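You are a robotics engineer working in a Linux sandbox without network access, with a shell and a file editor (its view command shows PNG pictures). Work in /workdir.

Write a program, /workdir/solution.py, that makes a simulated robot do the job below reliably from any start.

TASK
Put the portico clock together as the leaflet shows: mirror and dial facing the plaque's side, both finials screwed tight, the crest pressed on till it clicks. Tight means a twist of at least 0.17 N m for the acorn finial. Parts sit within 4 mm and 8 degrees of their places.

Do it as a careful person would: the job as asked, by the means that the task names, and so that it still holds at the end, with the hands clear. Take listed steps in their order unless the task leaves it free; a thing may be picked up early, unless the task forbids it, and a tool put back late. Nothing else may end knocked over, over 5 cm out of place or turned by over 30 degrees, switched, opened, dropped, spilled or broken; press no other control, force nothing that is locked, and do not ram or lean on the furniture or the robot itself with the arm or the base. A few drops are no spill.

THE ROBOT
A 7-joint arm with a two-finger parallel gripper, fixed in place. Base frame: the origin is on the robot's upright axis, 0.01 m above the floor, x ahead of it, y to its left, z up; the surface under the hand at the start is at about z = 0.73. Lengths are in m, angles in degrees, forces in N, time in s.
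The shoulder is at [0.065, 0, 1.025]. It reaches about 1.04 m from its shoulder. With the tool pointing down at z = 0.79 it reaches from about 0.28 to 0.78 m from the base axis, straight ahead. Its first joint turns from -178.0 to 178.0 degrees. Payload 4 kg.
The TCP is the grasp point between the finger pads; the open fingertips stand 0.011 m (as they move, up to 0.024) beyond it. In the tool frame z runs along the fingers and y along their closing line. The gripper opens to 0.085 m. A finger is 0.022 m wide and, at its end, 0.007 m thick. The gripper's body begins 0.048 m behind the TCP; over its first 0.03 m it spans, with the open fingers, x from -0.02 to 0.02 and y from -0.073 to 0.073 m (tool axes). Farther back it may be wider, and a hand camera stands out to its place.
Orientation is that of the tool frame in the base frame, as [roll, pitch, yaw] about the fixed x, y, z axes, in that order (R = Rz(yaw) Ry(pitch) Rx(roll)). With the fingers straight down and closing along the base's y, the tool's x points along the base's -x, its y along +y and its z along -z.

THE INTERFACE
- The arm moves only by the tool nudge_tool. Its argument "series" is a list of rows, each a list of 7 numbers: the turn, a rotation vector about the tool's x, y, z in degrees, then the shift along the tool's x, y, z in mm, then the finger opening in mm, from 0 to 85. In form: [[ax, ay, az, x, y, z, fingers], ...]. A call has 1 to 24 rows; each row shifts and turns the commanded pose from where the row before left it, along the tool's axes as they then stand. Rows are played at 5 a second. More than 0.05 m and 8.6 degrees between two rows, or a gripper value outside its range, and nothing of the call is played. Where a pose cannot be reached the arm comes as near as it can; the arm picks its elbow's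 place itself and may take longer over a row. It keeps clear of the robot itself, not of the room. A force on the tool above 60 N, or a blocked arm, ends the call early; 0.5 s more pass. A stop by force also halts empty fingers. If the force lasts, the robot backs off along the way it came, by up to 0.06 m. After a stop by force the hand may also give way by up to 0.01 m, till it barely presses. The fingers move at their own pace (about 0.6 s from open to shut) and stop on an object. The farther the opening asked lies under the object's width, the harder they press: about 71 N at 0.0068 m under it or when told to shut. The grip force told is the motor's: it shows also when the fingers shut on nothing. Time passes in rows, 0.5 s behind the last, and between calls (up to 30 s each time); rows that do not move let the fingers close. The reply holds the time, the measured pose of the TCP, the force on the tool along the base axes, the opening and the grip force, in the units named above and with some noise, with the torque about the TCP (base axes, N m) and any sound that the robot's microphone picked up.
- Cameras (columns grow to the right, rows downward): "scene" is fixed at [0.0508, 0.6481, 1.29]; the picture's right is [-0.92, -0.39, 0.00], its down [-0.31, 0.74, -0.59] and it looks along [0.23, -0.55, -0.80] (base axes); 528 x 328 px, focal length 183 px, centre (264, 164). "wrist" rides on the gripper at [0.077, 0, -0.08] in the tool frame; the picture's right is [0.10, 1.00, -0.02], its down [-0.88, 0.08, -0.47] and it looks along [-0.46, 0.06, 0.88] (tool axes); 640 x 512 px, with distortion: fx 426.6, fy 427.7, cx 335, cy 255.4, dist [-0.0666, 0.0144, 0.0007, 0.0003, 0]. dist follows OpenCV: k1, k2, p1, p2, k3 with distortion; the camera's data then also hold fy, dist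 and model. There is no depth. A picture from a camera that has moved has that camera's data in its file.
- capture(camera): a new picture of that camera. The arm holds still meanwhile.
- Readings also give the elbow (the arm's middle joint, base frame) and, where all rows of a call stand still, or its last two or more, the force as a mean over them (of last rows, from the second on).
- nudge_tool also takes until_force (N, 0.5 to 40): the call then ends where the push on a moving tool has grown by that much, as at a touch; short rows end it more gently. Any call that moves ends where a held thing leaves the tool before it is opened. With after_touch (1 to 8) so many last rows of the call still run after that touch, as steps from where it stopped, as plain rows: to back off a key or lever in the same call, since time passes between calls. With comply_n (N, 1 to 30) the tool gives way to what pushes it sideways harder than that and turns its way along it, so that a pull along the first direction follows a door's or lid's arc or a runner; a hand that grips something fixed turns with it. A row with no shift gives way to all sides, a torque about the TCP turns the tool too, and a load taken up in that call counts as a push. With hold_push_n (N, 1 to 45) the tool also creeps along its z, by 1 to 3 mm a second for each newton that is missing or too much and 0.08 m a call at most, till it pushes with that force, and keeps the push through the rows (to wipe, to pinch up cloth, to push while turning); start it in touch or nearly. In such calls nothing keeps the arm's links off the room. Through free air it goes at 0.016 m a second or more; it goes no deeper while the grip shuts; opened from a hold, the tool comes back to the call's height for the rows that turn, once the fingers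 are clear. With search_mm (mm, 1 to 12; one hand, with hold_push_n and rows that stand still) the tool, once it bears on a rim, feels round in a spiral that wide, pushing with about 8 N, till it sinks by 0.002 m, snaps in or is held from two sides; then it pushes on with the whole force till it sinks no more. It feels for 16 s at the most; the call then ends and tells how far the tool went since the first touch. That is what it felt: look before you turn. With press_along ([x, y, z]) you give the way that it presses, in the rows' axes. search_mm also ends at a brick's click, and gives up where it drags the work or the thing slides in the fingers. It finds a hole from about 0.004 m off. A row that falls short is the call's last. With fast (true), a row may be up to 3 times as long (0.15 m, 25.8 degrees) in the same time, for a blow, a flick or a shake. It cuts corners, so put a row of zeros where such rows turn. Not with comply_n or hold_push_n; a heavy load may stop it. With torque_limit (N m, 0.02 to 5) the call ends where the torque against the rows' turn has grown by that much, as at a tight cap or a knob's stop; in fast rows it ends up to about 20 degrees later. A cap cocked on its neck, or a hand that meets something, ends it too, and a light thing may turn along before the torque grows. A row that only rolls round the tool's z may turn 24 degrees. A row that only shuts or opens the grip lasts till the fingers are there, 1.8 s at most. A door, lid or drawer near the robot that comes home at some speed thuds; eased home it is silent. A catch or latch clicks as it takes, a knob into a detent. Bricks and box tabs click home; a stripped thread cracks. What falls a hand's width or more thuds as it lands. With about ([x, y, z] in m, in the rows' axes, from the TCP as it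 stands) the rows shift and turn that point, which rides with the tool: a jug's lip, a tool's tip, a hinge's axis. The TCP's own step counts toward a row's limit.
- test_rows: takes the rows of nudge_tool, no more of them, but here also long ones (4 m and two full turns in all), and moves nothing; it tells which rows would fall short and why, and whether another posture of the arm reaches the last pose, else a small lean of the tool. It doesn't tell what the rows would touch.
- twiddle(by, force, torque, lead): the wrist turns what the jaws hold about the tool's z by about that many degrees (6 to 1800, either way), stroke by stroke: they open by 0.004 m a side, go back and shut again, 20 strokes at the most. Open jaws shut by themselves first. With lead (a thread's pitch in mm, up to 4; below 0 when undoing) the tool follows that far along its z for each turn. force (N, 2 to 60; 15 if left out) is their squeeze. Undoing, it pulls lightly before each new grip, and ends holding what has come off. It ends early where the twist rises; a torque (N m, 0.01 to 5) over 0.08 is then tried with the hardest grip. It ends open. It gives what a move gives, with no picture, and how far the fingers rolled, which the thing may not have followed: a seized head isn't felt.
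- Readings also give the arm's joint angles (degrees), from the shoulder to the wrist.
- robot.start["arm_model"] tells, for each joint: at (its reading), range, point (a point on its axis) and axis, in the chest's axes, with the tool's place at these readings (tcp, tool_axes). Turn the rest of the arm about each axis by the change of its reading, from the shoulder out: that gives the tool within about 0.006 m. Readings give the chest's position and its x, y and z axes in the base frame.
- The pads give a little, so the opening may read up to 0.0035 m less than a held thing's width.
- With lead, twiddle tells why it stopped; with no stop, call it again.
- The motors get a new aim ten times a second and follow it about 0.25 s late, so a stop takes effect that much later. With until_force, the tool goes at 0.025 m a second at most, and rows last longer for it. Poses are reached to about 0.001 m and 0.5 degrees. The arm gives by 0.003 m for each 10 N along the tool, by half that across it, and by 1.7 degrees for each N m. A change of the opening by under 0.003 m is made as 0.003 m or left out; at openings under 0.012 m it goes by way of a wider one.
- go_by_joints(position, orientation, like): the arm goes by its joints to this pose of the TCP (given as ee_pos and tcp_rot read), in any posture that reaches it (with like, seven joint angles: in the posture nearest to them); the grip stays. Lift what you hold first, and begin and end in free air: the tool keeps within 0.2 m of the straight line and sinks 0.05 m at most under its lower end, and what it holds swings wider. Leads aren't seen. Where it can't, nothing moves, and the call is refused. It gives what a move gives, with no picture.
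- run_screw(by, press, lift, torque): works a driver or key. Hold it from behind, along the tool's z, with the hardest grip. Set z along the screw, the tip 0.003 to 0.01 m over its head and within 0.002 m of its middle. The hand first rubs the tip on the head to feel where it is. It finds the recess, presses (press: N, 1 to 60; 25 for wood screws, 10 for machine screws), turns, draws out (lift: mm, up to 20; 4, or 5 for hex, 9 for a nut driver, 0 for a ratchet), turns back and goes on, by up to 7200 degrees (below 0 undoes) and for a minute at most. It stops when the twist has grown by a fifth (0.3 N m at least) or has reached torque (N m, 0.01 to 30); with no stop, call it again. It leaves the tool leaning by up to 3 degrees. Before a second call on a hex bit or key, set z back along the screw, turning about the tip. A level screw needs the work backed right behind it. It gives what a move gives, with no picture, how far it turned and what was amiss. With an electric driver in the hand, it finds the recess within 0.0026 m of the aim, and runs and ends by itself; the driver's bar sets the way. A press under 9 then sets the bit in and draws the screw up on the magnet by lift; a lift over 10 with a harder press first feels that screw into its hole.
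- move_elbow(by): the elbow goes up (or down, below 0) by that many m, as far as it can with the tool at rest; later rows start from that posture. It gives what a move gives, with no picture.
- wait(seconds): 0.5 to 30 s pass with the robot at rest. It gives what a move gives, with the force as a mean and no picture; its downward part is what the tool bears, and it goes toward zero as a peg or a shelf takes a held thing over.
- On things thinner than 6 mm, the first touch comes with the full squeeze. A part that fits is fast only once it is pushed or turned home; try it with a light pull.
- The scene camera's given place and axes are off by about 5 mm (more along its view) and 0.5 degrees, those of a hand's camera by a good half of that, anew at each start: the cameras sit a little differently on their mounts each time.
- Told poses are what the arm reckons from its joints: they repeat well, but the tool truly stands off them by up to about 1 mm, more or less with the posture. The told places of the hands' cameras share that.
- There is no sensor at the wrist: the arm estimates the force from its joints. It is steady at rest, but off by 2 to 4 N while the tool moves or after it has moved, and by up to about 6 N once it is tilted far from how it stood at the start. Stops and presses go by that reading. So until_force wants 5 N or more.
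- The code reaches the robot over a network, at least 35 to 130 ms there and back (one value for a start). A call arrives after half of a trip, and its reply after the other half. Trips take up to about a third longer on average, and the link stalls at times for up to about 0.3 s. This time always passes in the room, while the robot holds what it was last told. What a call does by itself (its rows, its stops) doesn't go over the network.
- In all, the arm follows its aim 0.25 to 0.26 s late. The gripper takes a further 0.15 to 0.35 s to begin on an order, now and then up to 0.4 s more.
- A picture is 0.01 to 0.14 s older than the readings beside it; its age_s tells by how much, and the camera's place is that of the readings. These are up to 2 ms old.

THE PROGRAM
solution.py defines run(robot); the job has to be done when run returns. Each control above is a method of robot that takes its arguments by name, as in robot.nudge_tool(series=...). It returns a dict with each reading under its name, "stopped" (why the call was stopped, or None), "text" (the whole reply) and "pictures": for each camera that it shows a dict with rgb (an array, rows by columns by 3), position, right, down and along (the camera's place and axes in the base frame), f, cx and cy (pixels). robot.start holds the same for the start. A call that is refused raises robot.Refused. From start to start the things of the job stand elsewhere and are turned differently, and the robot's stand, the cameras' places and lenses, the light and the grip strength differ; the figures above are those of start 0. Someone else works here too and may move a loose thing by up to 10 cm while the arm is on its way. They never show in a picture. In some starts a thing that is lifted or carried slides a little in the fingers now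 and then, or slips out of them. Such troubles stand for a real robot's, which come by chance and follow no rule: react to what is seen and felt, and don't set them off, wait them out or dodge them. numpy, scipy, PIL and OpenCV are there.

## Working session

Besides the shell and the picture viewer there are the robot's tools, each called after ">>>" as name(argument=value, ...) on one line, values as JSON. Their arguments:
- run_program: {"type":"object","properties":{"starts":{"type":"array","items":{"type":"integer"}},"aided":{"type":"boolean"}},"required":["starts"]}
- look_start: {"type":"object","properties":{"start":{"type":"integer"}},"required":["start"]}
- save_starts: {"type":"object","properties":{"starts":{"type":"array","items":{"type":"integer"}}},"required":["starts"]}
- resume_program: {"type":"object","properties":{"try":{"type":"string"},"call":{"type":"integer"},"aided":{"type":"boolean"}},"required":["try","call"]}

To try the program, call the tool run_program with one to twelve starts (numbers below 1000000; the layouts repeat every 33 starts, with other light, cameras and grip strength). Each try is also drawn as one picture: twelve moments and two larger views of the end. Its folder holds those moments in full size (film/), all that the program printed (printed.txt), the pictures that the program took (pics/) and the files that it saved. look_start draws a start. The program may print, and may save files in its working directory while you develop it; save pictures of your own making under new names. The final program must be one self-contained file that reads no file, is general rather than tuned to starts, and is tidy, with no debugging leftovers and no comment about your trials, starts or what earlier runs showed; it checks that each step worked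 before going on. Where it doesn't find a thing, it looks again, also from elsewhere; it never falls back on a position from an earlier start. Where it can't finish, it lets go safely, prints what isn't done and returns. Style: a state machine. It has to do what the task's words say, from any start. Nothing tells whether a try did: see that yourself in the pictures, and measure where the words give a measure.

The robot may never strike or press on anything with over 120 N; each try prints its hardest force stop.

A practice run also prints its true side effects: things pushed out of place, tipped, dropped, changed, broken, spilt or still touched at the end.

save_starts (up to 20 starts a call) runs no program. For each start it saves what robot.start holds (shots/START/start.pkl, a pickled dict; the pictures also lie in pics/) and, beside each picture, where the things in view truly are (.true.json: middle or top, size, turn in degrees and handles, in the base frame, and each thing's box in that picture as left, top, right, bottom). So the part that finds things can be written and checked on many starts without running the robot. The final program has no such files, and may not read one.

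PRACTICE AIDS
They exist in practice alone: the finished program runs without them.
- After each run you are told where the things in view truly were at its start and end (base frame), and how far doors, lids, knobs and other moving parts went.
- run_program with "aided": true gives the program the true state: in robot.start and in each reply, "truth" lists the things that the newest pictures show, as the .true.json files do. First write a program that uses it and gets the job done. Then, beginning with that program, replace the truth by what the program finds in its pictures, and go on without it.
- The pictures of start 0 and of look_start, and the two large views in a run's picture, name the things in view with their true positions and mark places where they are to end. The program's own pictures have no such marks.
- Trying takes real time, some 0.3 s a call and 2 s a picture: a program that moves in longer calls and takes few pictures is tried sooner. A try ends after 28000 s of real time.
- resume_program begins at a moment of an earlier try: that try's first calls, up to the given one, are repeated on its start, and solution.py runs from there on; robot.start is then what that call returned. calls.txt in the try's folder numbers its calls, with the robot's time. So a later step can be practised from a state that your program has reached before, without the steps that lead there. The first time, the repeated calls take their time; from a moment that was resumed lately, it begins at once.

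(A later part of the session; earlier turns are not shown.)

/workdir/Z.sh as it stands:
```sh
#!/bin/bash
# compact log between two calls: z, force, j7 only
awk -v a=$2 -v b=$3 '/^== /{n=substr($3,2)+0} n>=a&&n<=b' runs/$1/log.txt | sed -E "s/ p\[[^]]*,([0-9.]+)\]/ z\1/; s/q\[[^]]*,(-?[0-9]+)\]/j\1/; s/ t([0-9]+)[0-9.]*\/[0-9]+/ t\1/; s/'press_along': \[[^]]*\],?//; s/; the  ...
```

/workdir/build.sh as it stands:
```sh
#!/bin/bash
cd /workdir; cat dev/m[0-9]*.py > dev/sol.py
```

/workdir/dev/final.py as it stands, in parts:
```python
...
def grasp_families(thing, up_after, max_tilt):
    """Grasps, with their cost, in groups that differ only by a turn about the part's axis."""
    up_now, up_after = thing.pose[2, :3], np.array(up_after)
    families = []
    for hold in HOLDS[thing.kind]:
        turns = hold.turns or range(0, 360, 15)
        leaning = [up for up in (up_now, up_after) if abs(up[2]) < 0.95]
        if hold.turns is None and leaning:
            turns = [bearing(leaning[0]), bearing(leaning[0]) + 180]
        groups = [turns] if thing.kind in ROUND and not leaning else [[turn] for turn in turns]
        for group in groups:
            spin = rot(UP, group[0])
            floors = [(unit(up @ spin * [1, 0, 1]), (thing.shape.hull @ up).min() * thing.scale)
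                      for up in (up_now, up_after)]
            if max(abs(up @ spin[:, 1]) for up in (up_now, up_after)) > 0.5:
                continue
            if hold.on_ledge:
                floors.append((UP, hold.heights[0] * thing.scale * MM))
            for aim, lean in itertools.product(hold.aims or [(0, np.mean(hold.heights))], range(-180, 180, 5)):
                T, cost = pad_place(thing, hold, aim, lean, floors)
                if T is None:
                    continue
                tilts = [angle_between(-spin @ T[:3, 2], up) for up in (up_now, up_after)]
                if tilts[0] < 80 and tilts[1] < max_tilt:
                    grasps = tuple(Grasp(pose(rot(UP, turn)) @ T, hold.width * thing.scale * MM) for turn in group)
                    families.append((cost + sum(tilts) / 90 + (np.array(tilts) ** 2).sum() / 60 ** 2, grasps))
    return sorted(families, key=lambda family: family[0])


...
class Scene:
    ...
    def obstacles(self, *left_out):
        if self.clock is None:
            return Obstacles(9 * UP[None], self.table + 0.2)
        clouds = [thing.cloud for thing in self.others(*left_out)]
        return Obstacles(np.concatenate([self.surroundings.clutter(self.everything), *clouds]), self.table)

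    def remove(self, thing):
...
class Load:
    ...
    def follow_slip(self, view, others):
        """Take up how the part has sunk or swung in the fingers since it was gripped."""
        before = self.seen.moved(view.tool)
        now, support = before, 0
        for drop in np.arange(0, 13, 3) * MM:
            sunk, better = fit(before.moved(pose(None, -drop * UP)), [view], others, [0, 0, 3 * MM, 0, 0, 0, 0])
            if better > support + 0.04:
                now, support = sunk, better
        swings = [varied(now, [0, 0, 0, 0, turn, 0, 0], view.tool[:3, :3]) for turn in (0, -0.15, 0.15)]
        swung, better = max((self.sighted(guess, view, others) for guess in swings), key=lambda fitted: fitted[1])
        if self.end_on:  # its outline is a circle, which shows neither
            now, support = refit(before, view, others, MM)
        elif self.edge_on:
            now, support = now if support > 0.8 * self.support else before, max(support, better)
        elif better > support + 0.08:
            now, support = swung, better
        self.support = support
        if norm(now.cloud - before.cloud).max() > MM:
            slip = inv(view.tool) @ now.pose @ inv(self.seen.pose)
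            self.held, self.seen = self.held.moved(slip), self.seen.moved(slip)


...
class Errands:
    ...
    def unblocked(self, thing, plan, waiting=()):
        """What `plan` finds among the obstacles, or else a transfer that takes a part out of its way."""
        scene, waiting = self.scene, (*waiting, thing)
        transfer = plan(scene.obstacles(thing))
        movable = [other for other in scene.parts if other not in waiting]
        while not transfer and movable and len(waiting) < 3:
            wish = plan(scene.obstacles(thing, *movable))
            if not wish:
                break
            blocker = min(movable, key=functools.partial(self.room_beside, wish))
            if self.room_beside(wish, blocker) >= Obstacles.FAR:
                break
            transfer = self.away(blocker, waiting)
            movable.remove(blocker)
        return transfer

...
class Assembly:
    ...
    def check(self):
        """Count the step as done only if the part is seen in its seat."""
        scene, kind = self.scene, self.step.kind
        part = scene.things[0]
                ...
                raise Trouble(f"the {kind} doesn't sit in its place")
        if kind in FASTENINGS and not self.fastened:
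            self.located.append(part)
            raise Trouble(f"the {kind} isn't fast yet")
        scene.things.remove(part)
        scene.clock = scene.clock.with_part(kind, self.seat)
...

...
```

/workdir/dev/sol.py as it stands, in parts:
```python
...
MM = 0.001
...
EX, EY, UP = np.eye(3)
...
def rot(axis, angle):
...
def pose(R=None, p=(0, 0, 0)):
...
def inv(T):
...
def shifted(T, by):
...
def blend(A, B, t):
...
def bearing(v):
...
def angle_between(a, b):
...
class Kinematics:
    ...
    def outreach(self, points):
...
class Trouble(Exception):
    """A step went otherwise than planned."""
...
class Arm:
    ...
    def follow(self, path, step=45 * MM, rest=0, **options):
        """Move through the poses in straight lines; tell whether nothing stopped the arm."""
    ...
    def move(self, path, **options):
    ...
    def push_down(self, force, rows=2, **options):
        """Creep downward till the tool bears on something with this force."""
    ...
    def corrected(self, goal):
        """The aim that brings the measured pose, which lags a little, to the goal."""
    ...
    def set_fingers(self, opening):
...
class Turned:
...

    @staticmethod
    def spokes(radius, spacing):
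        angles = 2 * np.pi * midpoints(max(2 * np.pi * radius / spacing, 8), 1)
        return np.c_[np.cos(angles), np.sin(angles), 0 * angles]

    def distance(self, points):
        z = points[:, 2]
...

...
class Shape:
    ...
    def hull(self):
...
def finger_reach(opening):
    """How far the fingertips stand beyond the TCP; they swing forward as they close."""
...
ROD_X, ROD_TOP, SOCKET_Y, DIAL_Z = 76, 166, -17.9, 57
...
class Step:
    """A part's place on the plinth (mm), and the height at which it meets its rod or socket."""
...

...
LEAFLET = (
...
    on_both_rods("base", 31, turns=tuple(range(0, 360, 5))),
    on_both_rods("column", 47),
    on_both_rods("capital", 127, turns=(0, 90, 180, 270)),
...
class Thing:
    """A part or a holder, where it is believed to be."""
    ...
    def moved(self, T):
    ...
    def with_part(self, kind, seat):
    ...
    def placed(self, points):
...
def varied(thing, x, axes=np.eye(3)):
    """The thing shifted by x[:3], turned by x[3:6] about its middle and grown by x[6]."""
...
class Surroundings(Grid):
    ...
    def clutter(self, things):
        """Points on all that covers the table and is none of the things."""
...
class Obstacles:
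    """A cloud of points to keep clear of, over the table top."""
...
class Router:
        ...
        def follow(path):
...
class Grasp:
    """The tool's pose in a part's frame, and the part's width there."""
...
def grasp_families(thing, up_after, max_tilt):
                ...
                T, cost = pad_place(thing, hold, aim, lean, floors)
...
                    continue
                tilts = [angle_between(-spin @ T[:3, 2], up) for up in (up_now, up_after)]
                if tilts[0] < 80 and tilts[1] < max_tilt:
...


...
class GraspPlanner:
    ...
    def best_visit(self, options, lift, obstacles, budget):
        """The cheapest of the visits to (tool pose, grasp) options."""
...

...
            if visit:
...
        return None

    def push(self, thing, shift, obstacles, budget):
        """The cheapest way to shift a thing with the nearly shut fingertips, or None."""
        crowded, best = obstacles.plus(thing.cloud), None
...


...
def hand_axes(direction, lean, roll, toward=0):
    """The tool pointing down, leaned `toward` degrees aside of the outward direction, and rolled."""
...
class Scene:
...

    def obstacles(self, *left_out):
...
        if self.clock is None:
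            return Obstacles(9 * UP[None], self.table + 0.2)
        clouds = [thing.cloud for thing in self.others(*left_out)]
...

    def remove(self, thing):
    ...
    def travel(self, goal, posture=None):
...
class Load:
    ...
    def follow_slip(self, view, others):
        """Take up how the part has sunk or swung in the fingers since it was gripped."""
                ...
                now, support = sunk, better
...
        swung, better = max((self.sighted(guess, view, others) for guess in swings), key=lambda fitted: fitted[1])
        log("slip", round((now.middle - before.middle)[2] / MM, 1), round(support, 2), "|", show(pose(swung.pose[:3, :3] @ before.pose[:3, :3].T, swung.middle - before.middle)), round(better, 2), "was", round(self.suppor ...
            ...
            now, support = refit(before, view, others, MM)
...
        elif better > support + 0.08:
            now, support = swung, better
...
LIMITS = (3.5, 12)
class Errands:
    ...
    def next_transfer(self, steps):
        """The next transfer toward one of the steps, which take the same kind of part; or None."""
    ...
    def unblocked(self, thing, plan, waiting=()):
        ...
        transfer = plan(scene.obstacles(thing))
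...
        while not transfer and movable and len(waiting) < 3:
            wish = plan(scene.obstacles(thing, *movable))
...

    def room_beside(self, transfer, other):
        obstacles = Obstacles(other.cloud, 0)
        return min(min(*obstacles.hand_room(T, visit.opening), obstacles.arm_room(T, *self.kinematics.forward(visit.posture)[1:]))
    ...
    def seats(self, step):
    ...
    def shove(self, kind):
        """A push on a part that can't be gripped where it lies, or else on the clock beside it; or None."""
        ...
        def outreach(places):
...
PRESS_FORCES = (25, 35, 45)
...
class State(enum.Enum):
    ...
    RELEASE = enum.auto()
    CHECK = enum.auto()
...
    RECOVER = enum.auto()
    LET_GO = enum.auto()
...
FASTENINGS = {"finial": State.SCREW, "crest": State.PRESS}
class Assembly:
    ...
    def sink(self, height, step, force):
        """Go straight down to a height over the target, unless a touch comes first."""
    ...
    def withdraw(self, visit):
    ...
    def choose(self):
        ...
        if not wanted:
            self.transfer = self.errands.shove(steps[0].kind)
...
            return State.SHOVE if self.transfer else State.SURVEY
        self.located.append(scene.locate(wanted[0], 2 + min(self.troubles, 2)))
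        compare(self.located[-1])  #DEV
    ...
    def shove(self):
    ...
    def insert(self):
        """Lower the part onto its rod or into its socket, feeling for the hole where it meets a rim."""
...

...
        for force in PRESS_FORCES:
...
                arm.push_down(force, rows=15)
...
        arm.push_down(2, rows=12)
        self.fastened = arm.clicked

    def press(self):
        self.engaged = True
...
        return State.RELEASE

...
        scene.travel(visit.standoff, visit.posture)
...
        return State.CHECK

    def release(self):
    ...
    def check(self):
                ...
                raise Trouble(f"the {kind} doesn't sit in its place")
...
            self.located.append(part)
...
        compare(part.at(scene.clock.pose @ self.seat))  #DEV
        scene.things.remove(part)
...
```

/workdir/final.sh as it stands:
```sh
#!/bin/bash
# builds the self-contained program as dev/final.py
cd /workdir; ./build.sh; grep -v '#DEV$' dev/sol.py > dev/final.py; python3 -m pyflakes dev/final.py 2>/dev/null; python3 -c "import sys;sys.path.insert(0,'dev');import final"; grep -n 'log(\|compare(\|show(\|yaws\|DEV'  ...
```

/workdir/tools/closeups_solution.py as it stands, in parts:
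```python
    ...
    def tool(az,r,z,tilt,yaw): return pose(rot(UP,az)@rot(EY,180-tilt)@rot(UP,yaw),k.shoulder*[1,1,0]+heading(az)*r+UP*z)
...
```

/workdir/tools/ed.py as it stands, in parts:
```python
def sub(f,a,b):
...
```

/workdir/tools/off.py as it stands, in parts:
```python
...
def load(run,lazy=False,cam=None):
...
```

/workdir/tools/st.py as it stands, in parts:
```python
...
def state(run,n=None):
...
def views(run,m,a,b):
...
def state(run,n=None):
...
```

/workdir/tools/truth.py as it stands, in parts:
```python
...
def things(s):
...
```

View /workdir/view/a.png

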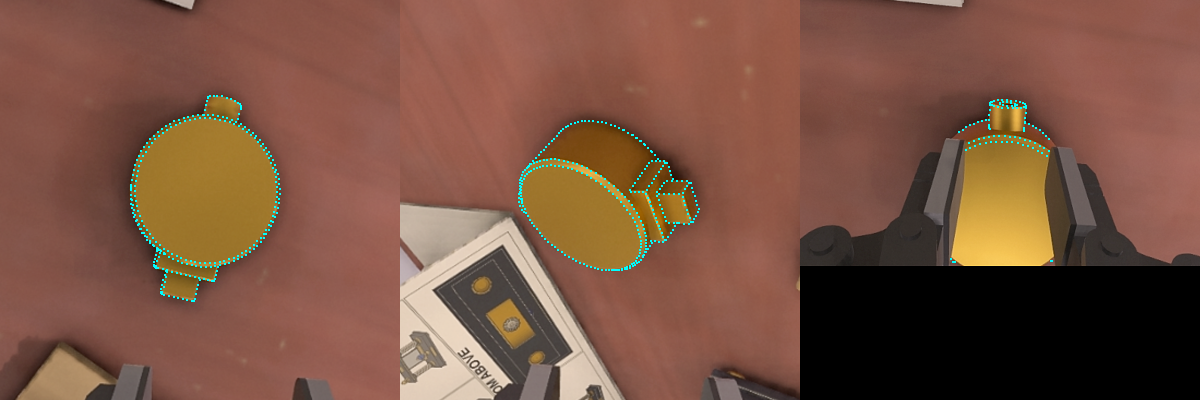

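```bash
cd /workdir/tools; cat ed.py; cat > e1.py <<'E'
from ed import sub
# 1. pressing the crest with shut fingertips
sub('m70','''    CHECK = enum.auto()
''','''    CHECK = enum.auto()
    PUSH_HOME = enum.auto()
''')
sub('m70','''    def press(self):
        arm, self.engaged = self.arm, True
        for force in PRESS_FORCES:
            if not arm.clicked:
                arm.push_down(force, rows=15)
                log("pressed to", round(self.height / MM, 1), arm.clicked)  #DEV
        if not arm.clicked:
            self.sink(self.height - 4 * MM, MM / 2, 10)
        self.fastened = arm.clicked
        arm.push_down(2, rows=12)
        log("eased to", round(self.height / MM, 1), arm.clicked)  #DEV
        return State.RELEASE
''','''    def bear_down(self):
        """Push harder and harder, till the crest clicks or the fingers slide along it."""
        arm, floor = self.arm, self.arm.pose[2, 3] - 10 * MM
        for force in PRESS_FORCES:
            if not arm.clicked and arm.pose[2, 3] > floor:
                arm.push_down(force, rows=15)
                log("pressed to", round((arm.pose[2, 3] - floor) / MM - 10, 1), arm.clicked)  #DEV
        if not arm.clicked and arm.pose[2, 3] > floor:
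            arm.follow([shifted(arm.aim, -3 * MM * UP)], step=MM / 2, until_force=7)
        arm.push_down(2, rows=12)
        self.fastened = arm.clicked

    def press(self):
        self.engaged = True
        self.bear_down()
        return State.RELEASE

    def push_home(self):
        """Press on the crest's tip with the shut fingers, which takes no friction."""
        arm, scene, crest = self.arm, self.scene, self.scene.things[0]
        visit = self.errands.planner.press(crest, scene.obstacles(crest), LIMITS[1])
        if visit is None:
            raise Trouble("the hand has no room over the crest")
        scene.travel(visit.standoff, visit.posture)
        arm.set_fingers(0)
        arm.move([blend(visit.pose, visit.standoff, 0.2)], step=5 * MM, until_force=10)
        if not arm.follow([shifted(arm.corrected(visit.pose), height * MM * UP) for height in (3, -6)], step=MM, until_force=6):
            self.bear_down()
        self.withdraw(replace(visit, opening=0))
        if not self.fastened:
            raise Trouble("the crest didn't click")
        return State.CHECK
''')
sub('m70','''        if kind in FASTENINGS and not self.fastened:
            self.located.append(part)
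            raise Trouble(f"the {kind} isn't fast yet")
''','''        if kind == "crest" and not self.fastened:
            return State.PUSH_HOME
        if kind == "finial" and not self.fastened:
            self.located.append(part)
            raise Trouble("the finial isn't tight yet")
''')
sub('m52','''    def push(self, thing, shift, obstacles, budget):
''','''    def press(self, thing, obstacles, budget):
        """The most upright way to set the shut fingertips on a thing's top, or None."""
        top, direction = thing.placed(2 * thing.shape.middle), bearing(thing.middle - self.kinematics.shoulder)
        for lean in (0, 7, 14, 21):
            axes = [hand_axes(direction, lean, roll) for roll in range(0, 360, 30)]
            options = [(pose(R, top - finger_reach(0) * R[:, 2]), Grasp(None, 0)) for R in axes]
            visit, _ = self.best_visit(options, 0, obstacles, budget)
            if visit:
                return visit
        return None

    def push(self, thing, shift, obstacles, budget):
''')
# 2, 5. slips
sub('m62','''        swings = [varied(now, [0, 0, 0, 0, turn, 0, 0], view.tool[:3, :3]) for turn in (0, -0.15, 0.15)]
''','''        pads = view.tool @ pose(None, 12 * MM * UP)
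        turns = (0, -8, 8) if support > 0.3 or self.edge_on else range(-30, 31, 3)
        swings = [now.moved(pads @ pose(rot(EY, turn)) @ inv(pads)) for turn in turns]
''')
sub('m62','''        elif self.edge_on:
            now, support = now if support > 0.8 * self.support else before, max(support, better)
''','''        elif self.edge_on:  # its height is doubtful; the touch at the seat takes up the rest
            drop = np.clip((before.middle - now.middle)[2], 0, 5 * MM) * (support > 0.8 * self.support)
            now, support = before.moved(pose(None, -drop * UP)), max(support, better)
''')
# 3. table level
sub('m60','''        return Obstacles(np.concatenate([self.surroundings.clutter(self.everything), *clouds]), self.table)
''','''        level = max(min([self.table] + [thing.bottom for thing in left_out[:1]]), self.table - 4 * MM)
        return Obstacles(np.concatenate([self.surroundings.clutter(self.everything), *clouds]), level)
''')
sub('m60','''    def obstacles(self, *left_out):
''','''    def obstacles(self, *left_out):
        """What the hand has to keep clear of; the table is taken to be no higher than the first thing left out."""
''')
# 4. mirror as a blocker
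sub('m64','''        movable = [other for other in scene.parts if other not in waiting]
''','''        movable = [other for other in scene.parts if other not in waiting and not self.topples(other)]
''')
sub('m64','''    def room_beside(self, transfer, other):
''','''    @staticmethod
    def topples(part):
        return part.kind == "mirror" and part.tilt < 45

    def room_beside(self, transfer, other):
''')
sub('m70','''            self.transfer = self.errands.shove(steps[0].kind)
            return State.SHOVE if self.transfer else State.SURVEY
''','''            self.transfer = self.errands.shove(steps[0].kind)
            if not self.transfer and self.todo[:2] == LEAFLET[0] and "urn" not in scene.missing:
                self.todo[:2] = LEAFLET[0][::-1]  # the mirror may be in the urn's way
            return State.SHOVE if self.transfer else State.SURVEY
''')
sub('m22','''LEAFLET = (
    [Step("urn", (0, SOCKET_Y, 33.3), 43.8)],
    [Step("mirror", (0, 21.2, 31), 45.8, (0,))],
''','''# The leaflet's panels in their order; within a panel the order is free.
LEAFLET = (
    [Step("urn", (0, SOCKET_Y, 33.3), 43.8), Step("mirror", (0, 21.2, 31), 45.8, (0,))],
''')
# 6. ledges
sub('m52','''                if T is None:
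                    continue
''','''                if T is None or (hold.on_ledge and abs(lean) > 90):
                    continue
''')
E
python3 e1.py; cd ..; ./build.sh; grep -n "LEAFLET" dev/m*.py tools/*.py | cut -c1-120
```

```text
def sub(f,a,b):
    f='/workdir/dev/'+f if '/' not in f else f
    import glob;f=glob.glob(f+'*')[0] if not f.endswith('.py') else f
    s=open(f).read();assert s.count(a)==1,(f,s.count(a),a);open(f,'w').write(s.replace(a,b))
dev/m22_parts.py:84:LEAFLET = (
dev/m70_machine.py:43:        self.todo = [step for group in LEAFLET for step in group]
dev/m70_machine.py:124:            if not self.transfer and self.todo[:2] == LEAFLET[0] and "urn" not in scene.missing:
dev/m70_machine.py:125:                self.todo[:2] = LEAFLET[0][::-1]  # the mirror may be in the urn's way
tools/e1.py:110:            if not self.transfer and self.todo[:2] == LEAFLET[0] and "urn" not in scene.missing:
tools/e1.py:111:                self.todo[:2] = LEAFLET[0][::-1]  # the mirror may be in the urn's way
tools/e1.py:114:sub('m22','''LEAFLET = (
tools/e1.py:118:LEAFLET = (
tools/feas.py:9:    for step in sum(LEAFLET,[]):
tools/find_test.py:4:ALL=[s.kind for g in LEAFLET for s in g]+list(HOLDERS)
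tools/plan_test.py:16:    for step in sum(LEAFLET,[]):
tools/reach.py:4:steps=[s for g in LEAFLET for s in g]
tools/reach3.py:3:steps=[s for g in LEAFLET for s in g]
tools/surv.py:8:    sc.palette=Palette(V);sc.surroundings=Surroundings(sc.palette,V,sc.table);sc.things=[];sc.missing=[s
```

```bash
cd /workdir/tools; cat > e1.py <<'E'
from ed import sub
sub('m52','''        top, direction = thing.placed(2 * thing.shape.middle), bearing(thing.middle - self.kinematics.shoulder)
''','''        top = thing.placed(thing.shape.hull[:, 2].max() * UP)
        direction = bearing(top - self.kinematics.shoulder)
''')
E
python3 e1.py; (cd ..; ./build.sh); cat > d.py <<'E'
from st import *
import sol
sol.log=lambda *a:print(*a)
r='033_start190'
m=state(r,539);sc=m.scene
v=views(r,m,540,546)[-1]
t=time.time();sc.load.follow_slip(v,sc.everything);h=sc.load.held.moved(v.tool)
print('tilt',h.tilt,sc.load.support,h.middle*1e3,[np.array(t['centre'])*1e3 for t in v.truth if t['name']=='clock drum'],time.time()-t)
for n in (184,94):
    m=state('033_start186',n);t=time.time()
    steps=[s for s in m.todo if s.kind==m.todo[0].kind]
    tr=m.errands.next_transfer(steps)
    print(n,steps[0].kind,tr and (tr.thing.kind,bool(tr.step),tr.cost),time.time()-t)
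for r in sorted(glob.glob('/workdir/runs/03[23]_*')):
    r=os.path.basename(r);m=state(r);sc=m.scene
    cr=[t for t in sc.clock.mounted if t.kind=='crest']
    if not cr: continue
    ck=Thing('plinth',sc.clock.pose,sc.clock.scale)
    for k,s in sc.clock.seats[:-1]: ck=ck.with_part(k,s)
    sc.clock=ck;sc.things.insert(0,cr[0])
    v=m.errands.planner.press(cr[0],sc.obstacles(cr[0]),12)
    print(r,round(sc.kinematics.outreach(cr[0].middle),3),v and (round(angle_between(v.pose[:3,2],-UP)),round(v.cost,1),v.posture.round()))
E
python3 d.py
```

```text
slip -1.9 0.19 | [6.4,-13.9,2.2,-16.8,-7.8,0.0] 0.71 was 0.69
tilt 18.344845666925664 0.714364075862633 [511.23 339.54 963.64] [array([512., 340., 962.])] 0.7793009281158447
184 mirror ('mirror', True, np.float64(8.89477993621389)) 0.8357887268066406
94 urn ('column', False, np.float64(0.13513513513513536)) 0.5927309989929199
032_start165 0.603 (0, np.float64(0.4), array([ 47.,  47.,   0.,  23.,   0., 110., -60.]))
032_start175 0.501 (0, np.float64(0.0), array([ 46.,  26.,   0.,  61.,  -0.,  92., 120.]))
032_start176 0.613 (0, np.float64(0.2), array([ 29.,  48.,   0.,  26.,   0., 106., 120.]))
032_start177 0.485 (0, np.float64(0.0), array([ 49.,  24.,   0.,  64.,   0.,  93., 120.]))
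032_start178 0.582 (0, np.float64(0.1), array([ 29.,  41.,   0.,  34.,   0., 104., 120.]))
032_start179 0.548 (0, np.float64(0.0), array([ 52.,  34.,   0.,  50.,  -0.,  96., -60.]))
032_start180 0.587 (0, np.float64(0.0), array([ 65.,  41.,   0.,  38.,   0., 101., -60.]))
032_start181 0.548 (0, np.float64(0.0), array([ 35.,  34.,   0.,  48.,  -0.,  98., -60.]))
032_start182 0.644 (7, np.float64(0.0), array([ 43.,  45.,   0.,  28.,  -0., 100., 120.]))
032_start183 0.586 (0, np.float64(0.0), array([ 44.,  41.,   0.,  40.,  -0.,  99., 120.]))
033_start168 0.545 (0, np.float64(0.0), array([ 50.,  33.,   0.,  52.,  -0.,  95., 120.]))
033_start176 0.538 (0, np.float64(0.0), array([ 30.,  32.,   0.,  55.,   0.,  93., 120.]))
033_start184 0.604 (7, np.float64(0.0), array([ 31.,  36.,   0.,  43.,   0.,  94., -30.]))
033_start185 0.515 (0, np.float64(0.0), array([ 61.,  29.,   0.,  59.,  -0.,  93., -30.]))
033_start187 0.597 (0, np.float64(0.1), array([ 34.,  44.,   0.,  31.,  -0., 105., 120.]))
033_start189 0.567 (0, np.float64(0.0), array([ 37.,  38.,   0.,  43.,  -0.,  99., 120.]))
033_start190 0.569 (0, np.float64(0.0), array([ 38.,  38.,   0.,  45.,   0.,  97., 120.]))
033_start191 0.562 (0, np.float64(0.0), array([ 65.,  37.,   0.,  44.,   0.,  99., -60.]))
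```

```bash
cd /workdir; cat dev/devrun.py dev/stub.py; cmp dev/stub.py solution.py; sed -n 684,688p runs/033_start188/calls.txt | cut -c1-120; cat limit.txt; ls runs | tail -30 | tr '\n' ' '
```

```text
from sol import *
import resource,devlog,pickle,os,traceback,time,sol
from devlog import *
def save(m,state,n):
    r,rep=m.arm.robot,m.arm.reply;m.arm.robot=None;m.arm.reply={k:v for k,v in rep.items() if k not in('pictures','truth')}
    pickle.dump((m,state.name),open(f'st_{n:04d}.pk','wb'));m.arm.robot=r
def run(robot):
    cv2.setNumThreads(1)
    try:
        import signal
        def alarm(*a): raise RuntimeError('dev alarm')
        signal.signal(signal.SIGALRM,alarm);signal.alarm(LIMIT+300)
    except Exception as e: log('no alarm',e)
    DROPS=os.path.exists('/workdir/DROPS') and open('/workdir/DROPS').read().split();dropped=[];rng=np.random.default_rng()
    robot=Logged(robot);ROBOT[0]=robot
    sol.print=lambda *a:log('PRINT',*a) if not str(a[0]).split(':')[0].isupper() else None
    if robot.start['time_s']>0:
        name,n,*rest=open('/workdir/resume.txt').read().split();robot.n=int(n)
        m,state=pickle.load(open(f'/workdir/runs/{name}/st_{int(n):04d}.pk','rb'));m.arm.robot=robot;robot.last=m.arm.reply;state=State[state]
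        if rest:
            exec(open(rest[0]).read(),{**globals(),'m':m,'arm':m.arm,'scene':m.scene,'robot':robot});return
    else: m,state=Assembly(robot),State.SURVEY
    try:
        for _ in range(600):
            if state is State.DONE or time.time()-T0>LIMIT: break
            robot.drop=None
            if DROPS and state is State.CARRY and len(dropped)<int(DROPS[1]) and m.transfer.thing.kind not in dropped and rng.uniform()<float(DROPS[0])*(1+(m.transfer.thing.kind in('urn','mirror','bridge','drum','crest'))):
                try: n=int(norm((m.arm.pose-m.goal(0))[:3,3])/.028)+8
                except Exception: n=10
                robot.drop=int(rng.integers(0,n));dropped.append(m.transfer.thing.kind)
            save(m,state,robot.n);log(f'== {state.name} @{robot.n} cpu{time.process_time():.0f} rss{resource.getrusage(0).ru_maxrss//1024}');state=m.advance(state)
        if robot.truth: robot.r.capture and final(robot.r.capture(camera='scene')['truth'])
    except Exception: log(traceback.format_exc());print(traceback.format_exc()[-300:])
    log('END',len(m.todo),'left; calls',robot.n,'sim',robot.last['time_s'],'real',round(time.time()-T0),'cpu',round(time.process_time()),'rss',resource.getrusage(0).ru_maxrss//1024)
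    print(len(m.todo),'left')
import sys,os;os.environ['OMP_NUM_THREADS']=os.environ['OPENBLAS_NUM_THREADS']='1';sys.path.insert(0,'/workdir/dev')
from devrun import run
684 1800.2 s nudge_tool
685 1802.1 s nudge_tool
686 1805.7 s nudge_tool
687 1809.2 s nudge_tool
688 1812.8 s nudge_tool
5400
031_start165 031_start166 031_start167 031_start168 031_start169 031_start170 031_start171 031_start172 031_start173 031_start174 032_start165 032_start175 032_start176 032_start177 032_start178 032_start179 032_start180 032_start181 032_start182 032_start183 033_start168 033_start176 033_start184 033_start185 033_start186 033_start187 033_start188 033_start189 033_start190 033_start191 
```

```bash
cd /workdir; echo "033_start188 685" > resume.txt
```

```text
(no output)
```

>>> resume_program(try="033_start188", call=685, aided=true)

```text
start 188: the program ran to its end; ended at 1880 s after 32 calls; force stops 0; side effects: none; picture: runs/034_start188/film.png
truly, at the start (base frame, m): clock plinth middle [0.472, 0.375, 0.81], turned -26.0 degrees; round column base middle [0.155, 0.5, 0.739], turned 74.0 degrees; alabaster column middle [0.496, 0.17, 0.769], turned 85.0 degrees; square capital middle [0.607, 0.019, 0.739], turned 148.0 degrees; round column base middle [0.254, 0.547, 0.739], turned -100.0 degrees; alabaster column middle [0.679, 0.268, 0.769], turned -96.0 degrees; square capital middle [0.598, 0.116, 0.739], turned 49.0 degrees; clock bridge middle [0.305, 0.37, 0.744], turned 140.0 degrees; clock mirror middle [0.481, 0.641, 0.797], turned 119.0 degrees; blue urn middle [0.313, 0.509, 0.759], turned 168.0 degrees; clock drum middle [0.842, 0.064, 0.782], turned 105.0 degrees; acorn finial middle [0.672, 0.464, 0.742], turned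 -20.0 degrees; acorn finial middle [0.71, -0.037, 0.742], turned 23.0 degrees; pine cone crest middle [0.684, 0.162, 0.742], turned -32.0 degrees; bridge rest middle [0.406, 0.229, 0.739], turned -38.0 degrees
truly, at the end (base frame, m): clock plinth middle [0.477, 0.375, 0.81], turned -28.0 degrees; round column base middle [0.415, 0.409, 0.769], turned 78.0 degrees; alabaster column middle [0.414, 0.409, 0.814], turned 117.0 degrees; round column base middle [0.539, 0.341, 0.769], turned -175.0 degrees; alabaster column middle [0.54, 0.341, 0.814], turned -38.0 degrees; clock bridge middle [0.477, 0.375, 0.879], turned 152.0 degrees; clock mirror middle [0.487, 0.392, 0.812], turned -28.0 degrees; blue urn middle [0.469, 0.36, 0.789], turned 123.0 degrees; clock drum middle [0.477, 0.375, 0.93], turned -28.0 degrees; acorn finial middle [0.414, 0.408, 0.896], turned -156.0 degrees; acorn finial middle [0.54, 0.341, 0.896], turned -162.0 degrees; pine cone crest middle [0.477, 0.375, 0.991], turned 144.0 degrees; bridge rest middle [0.406, 0.229, 0.739], turned -38.0 degrees
0 left
```

```bash
cd /workdir; : > resume.txt; ./Z.sh 034_start188 680 745 200
```

```text
== PRESS @685
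  #686 nudge15 {push: 25,} t1805 z1.0087 F[-4.38,-1.23,21.31] M-0.14 w21.3/45 j-142 
pressed to -1.3 False
  #687 nudge15 {push: 35,} t1809 z0.9931 F[-7.17,-4.61,31.21] M-0.02 w17.7/35 j-140 
pressed to -16.9 False
  #688 nudge12 {push: 2,} t1812 z0.9938 F[-0.71,0.27,5.27] M-0.17 w17.7/36 j-143 
== RELEASE @688
  #689 nudge2  t1813 z0.9928 F[-0.89,0.83,1.03] M-0.2 w35.7/0 j-142 
  #690 nudge4  t1815 z1.0341 F[-0.4,-0.6,-0.9] M-0.14 w36.0/0 j-144 
== CHECK @690
  #691 nudge10  t1817 z1.0839 F[-0.4,-0.2,-0.9] M-0.13 w35.7/0 j-124 
  #693 nudge20  t1822 z1.0931 F[-0.5,-1.6,0.3] M0.05 w36.0/0 j-52 
  #695 nudge24  t1828 z1.0866 F[-1.3,-0.7,-0.5] M0.01 w35.7/0 j32 
  #696 nudge10  t1830 z1.0878 F[-1.4,-1.0,-0.2] M0.14 w35.7/0 j70 
clock 0.55 [0.1,-0.4,0.0,0.0,0.0,0.2]
sighted [-0.0,-0.1,0.5,0.0,0.0,0.0]
inspect [0.4,0.4,1.1,0.4,-0.4,27.1] 0.58
== PUSH_HOME @697
  #698 nudge24  t1836 z1.0783 F[-1.6,-0.9,0.5] M-0.16 w36.0/0 j-26 
  #699 nudge2  t1838 z1.0842 F[-2.1,-0.6,1.1] M0.0 w36.0/0 j-35 
  #700 nudge2  t1839 z1.0842 F[-2.07,-0.49,1.09] M0.0 w0.0/36 j-35 
  #701 nudge8 {uf: 10} t1841 z1.0441 F[-1.5,1.7,1.6] M0.03 w0.0/36 j-35 
  #702 nudge15 {uf: 6} t1845 z1.0363 F[-1.5,0.1,1.8] M0.01 w0.0/35 j-35 stopped in row 14: the force on the tool changed by as much as was asked; the commanded pose now lies on the row's line,as far a
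  #703 nudge15 {push: 25,} t1848 z1.0356 F[-2.36,-1.63,22.44] M0.02 w0.0/35 j-35 
pressed to -0.7 False
  #704 nudge15 {push: 35,} t1852 z1.0352 F[-2.25,-2.57,34.32] M-0.03 w0.0/35 j-35 
pressed to -1.1 False
  #705 nudge15 {push: 45,} t1855 z1.0347 F[-3.02,-2.55,43.88] M-0.01 w0.0/35 j-35 heard: snap
pressed to -1.6 True
  #706 nudge12 {push: 2,} t1858 z1.0352 F[-0.14,0.5,8.17] M-0.04 w0.0/35 j-35 
  #707 nudge2  t1859 z1.0352 F[0.24,1.08,1.69] M-0.05 w0.0/35 j-35 
  #708 nudge4  t1861 z1.0847 F[-1.2,-0.8,1.0] M-0.06 w0.0/36 j-34 
== CHECK @708
  #709 nudge6  t1863 z1.0984 F[0.1,0.4,1.7] M-0.1 w0.0/36 j-64 
  #711 nudge16  t1867 z1.0774 F[-2.3,-2.1,0.5] M0.25 w0.0/36 j-20 
  #713 nudge24  t1872 z1.0553 F[-1.2,1.0,0.1] M-0.17 w0.0/37 j-109 
  #714 nudge11  t1875 z1.0893 F[-1.3,1.4,-0.3] M-0.33 w0.0/36 j-152 
clock 0.54 [-0.2,0.2,-0.0,0.0,0.0,-0.1]
sighted [-0.0,-0.1,0.7,0.0,0.0,0.0]
inspect [0.1,-0.0,-0.3,-0.1,0.6,-11.3] 0.56
   truth crest [0.8, -0.4, -1.0] tilt 0.0 0 yaw 91.7 144.0 
== CHOOSE @715
== FINISH @715
  #716 nudge11 {uf: 15} t1879 z1.1388 F[-1.0,1.2,-1.8] M-0.32 w0.0/36 j-152 
PRINT The clock is put together.
END 0 left; calls 716 sim 1879.4 real 1870
```

```bash
cd /workdir; ./final.sh; cp dev/final.py dev/final_034.py; df -h /workdir | tail -1; du -sh runs; ls STOP DROPS 2>&1 | head
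```

```text
800:# Mean and spread of log(red / green), log(green / blue) and log(green), against the grey fingers.
833:        tones = np.log((rgb + 8.0) / (self.grey + 8)) @ [[1, 0, 0], [-1, 1, 1], [0, -1, 0]]
1206:                light = np.log(sample(np.float32(view.rgb), view.project(points)[None])[0, :, 1] + 8)
2765 dev/final.py
/dev/vda        252G   25G   57G  31% /
24G	runs
ls: cannot access 'STOP': No such file or directory
ls: cannot access 'DROPS': No such file or directory
```

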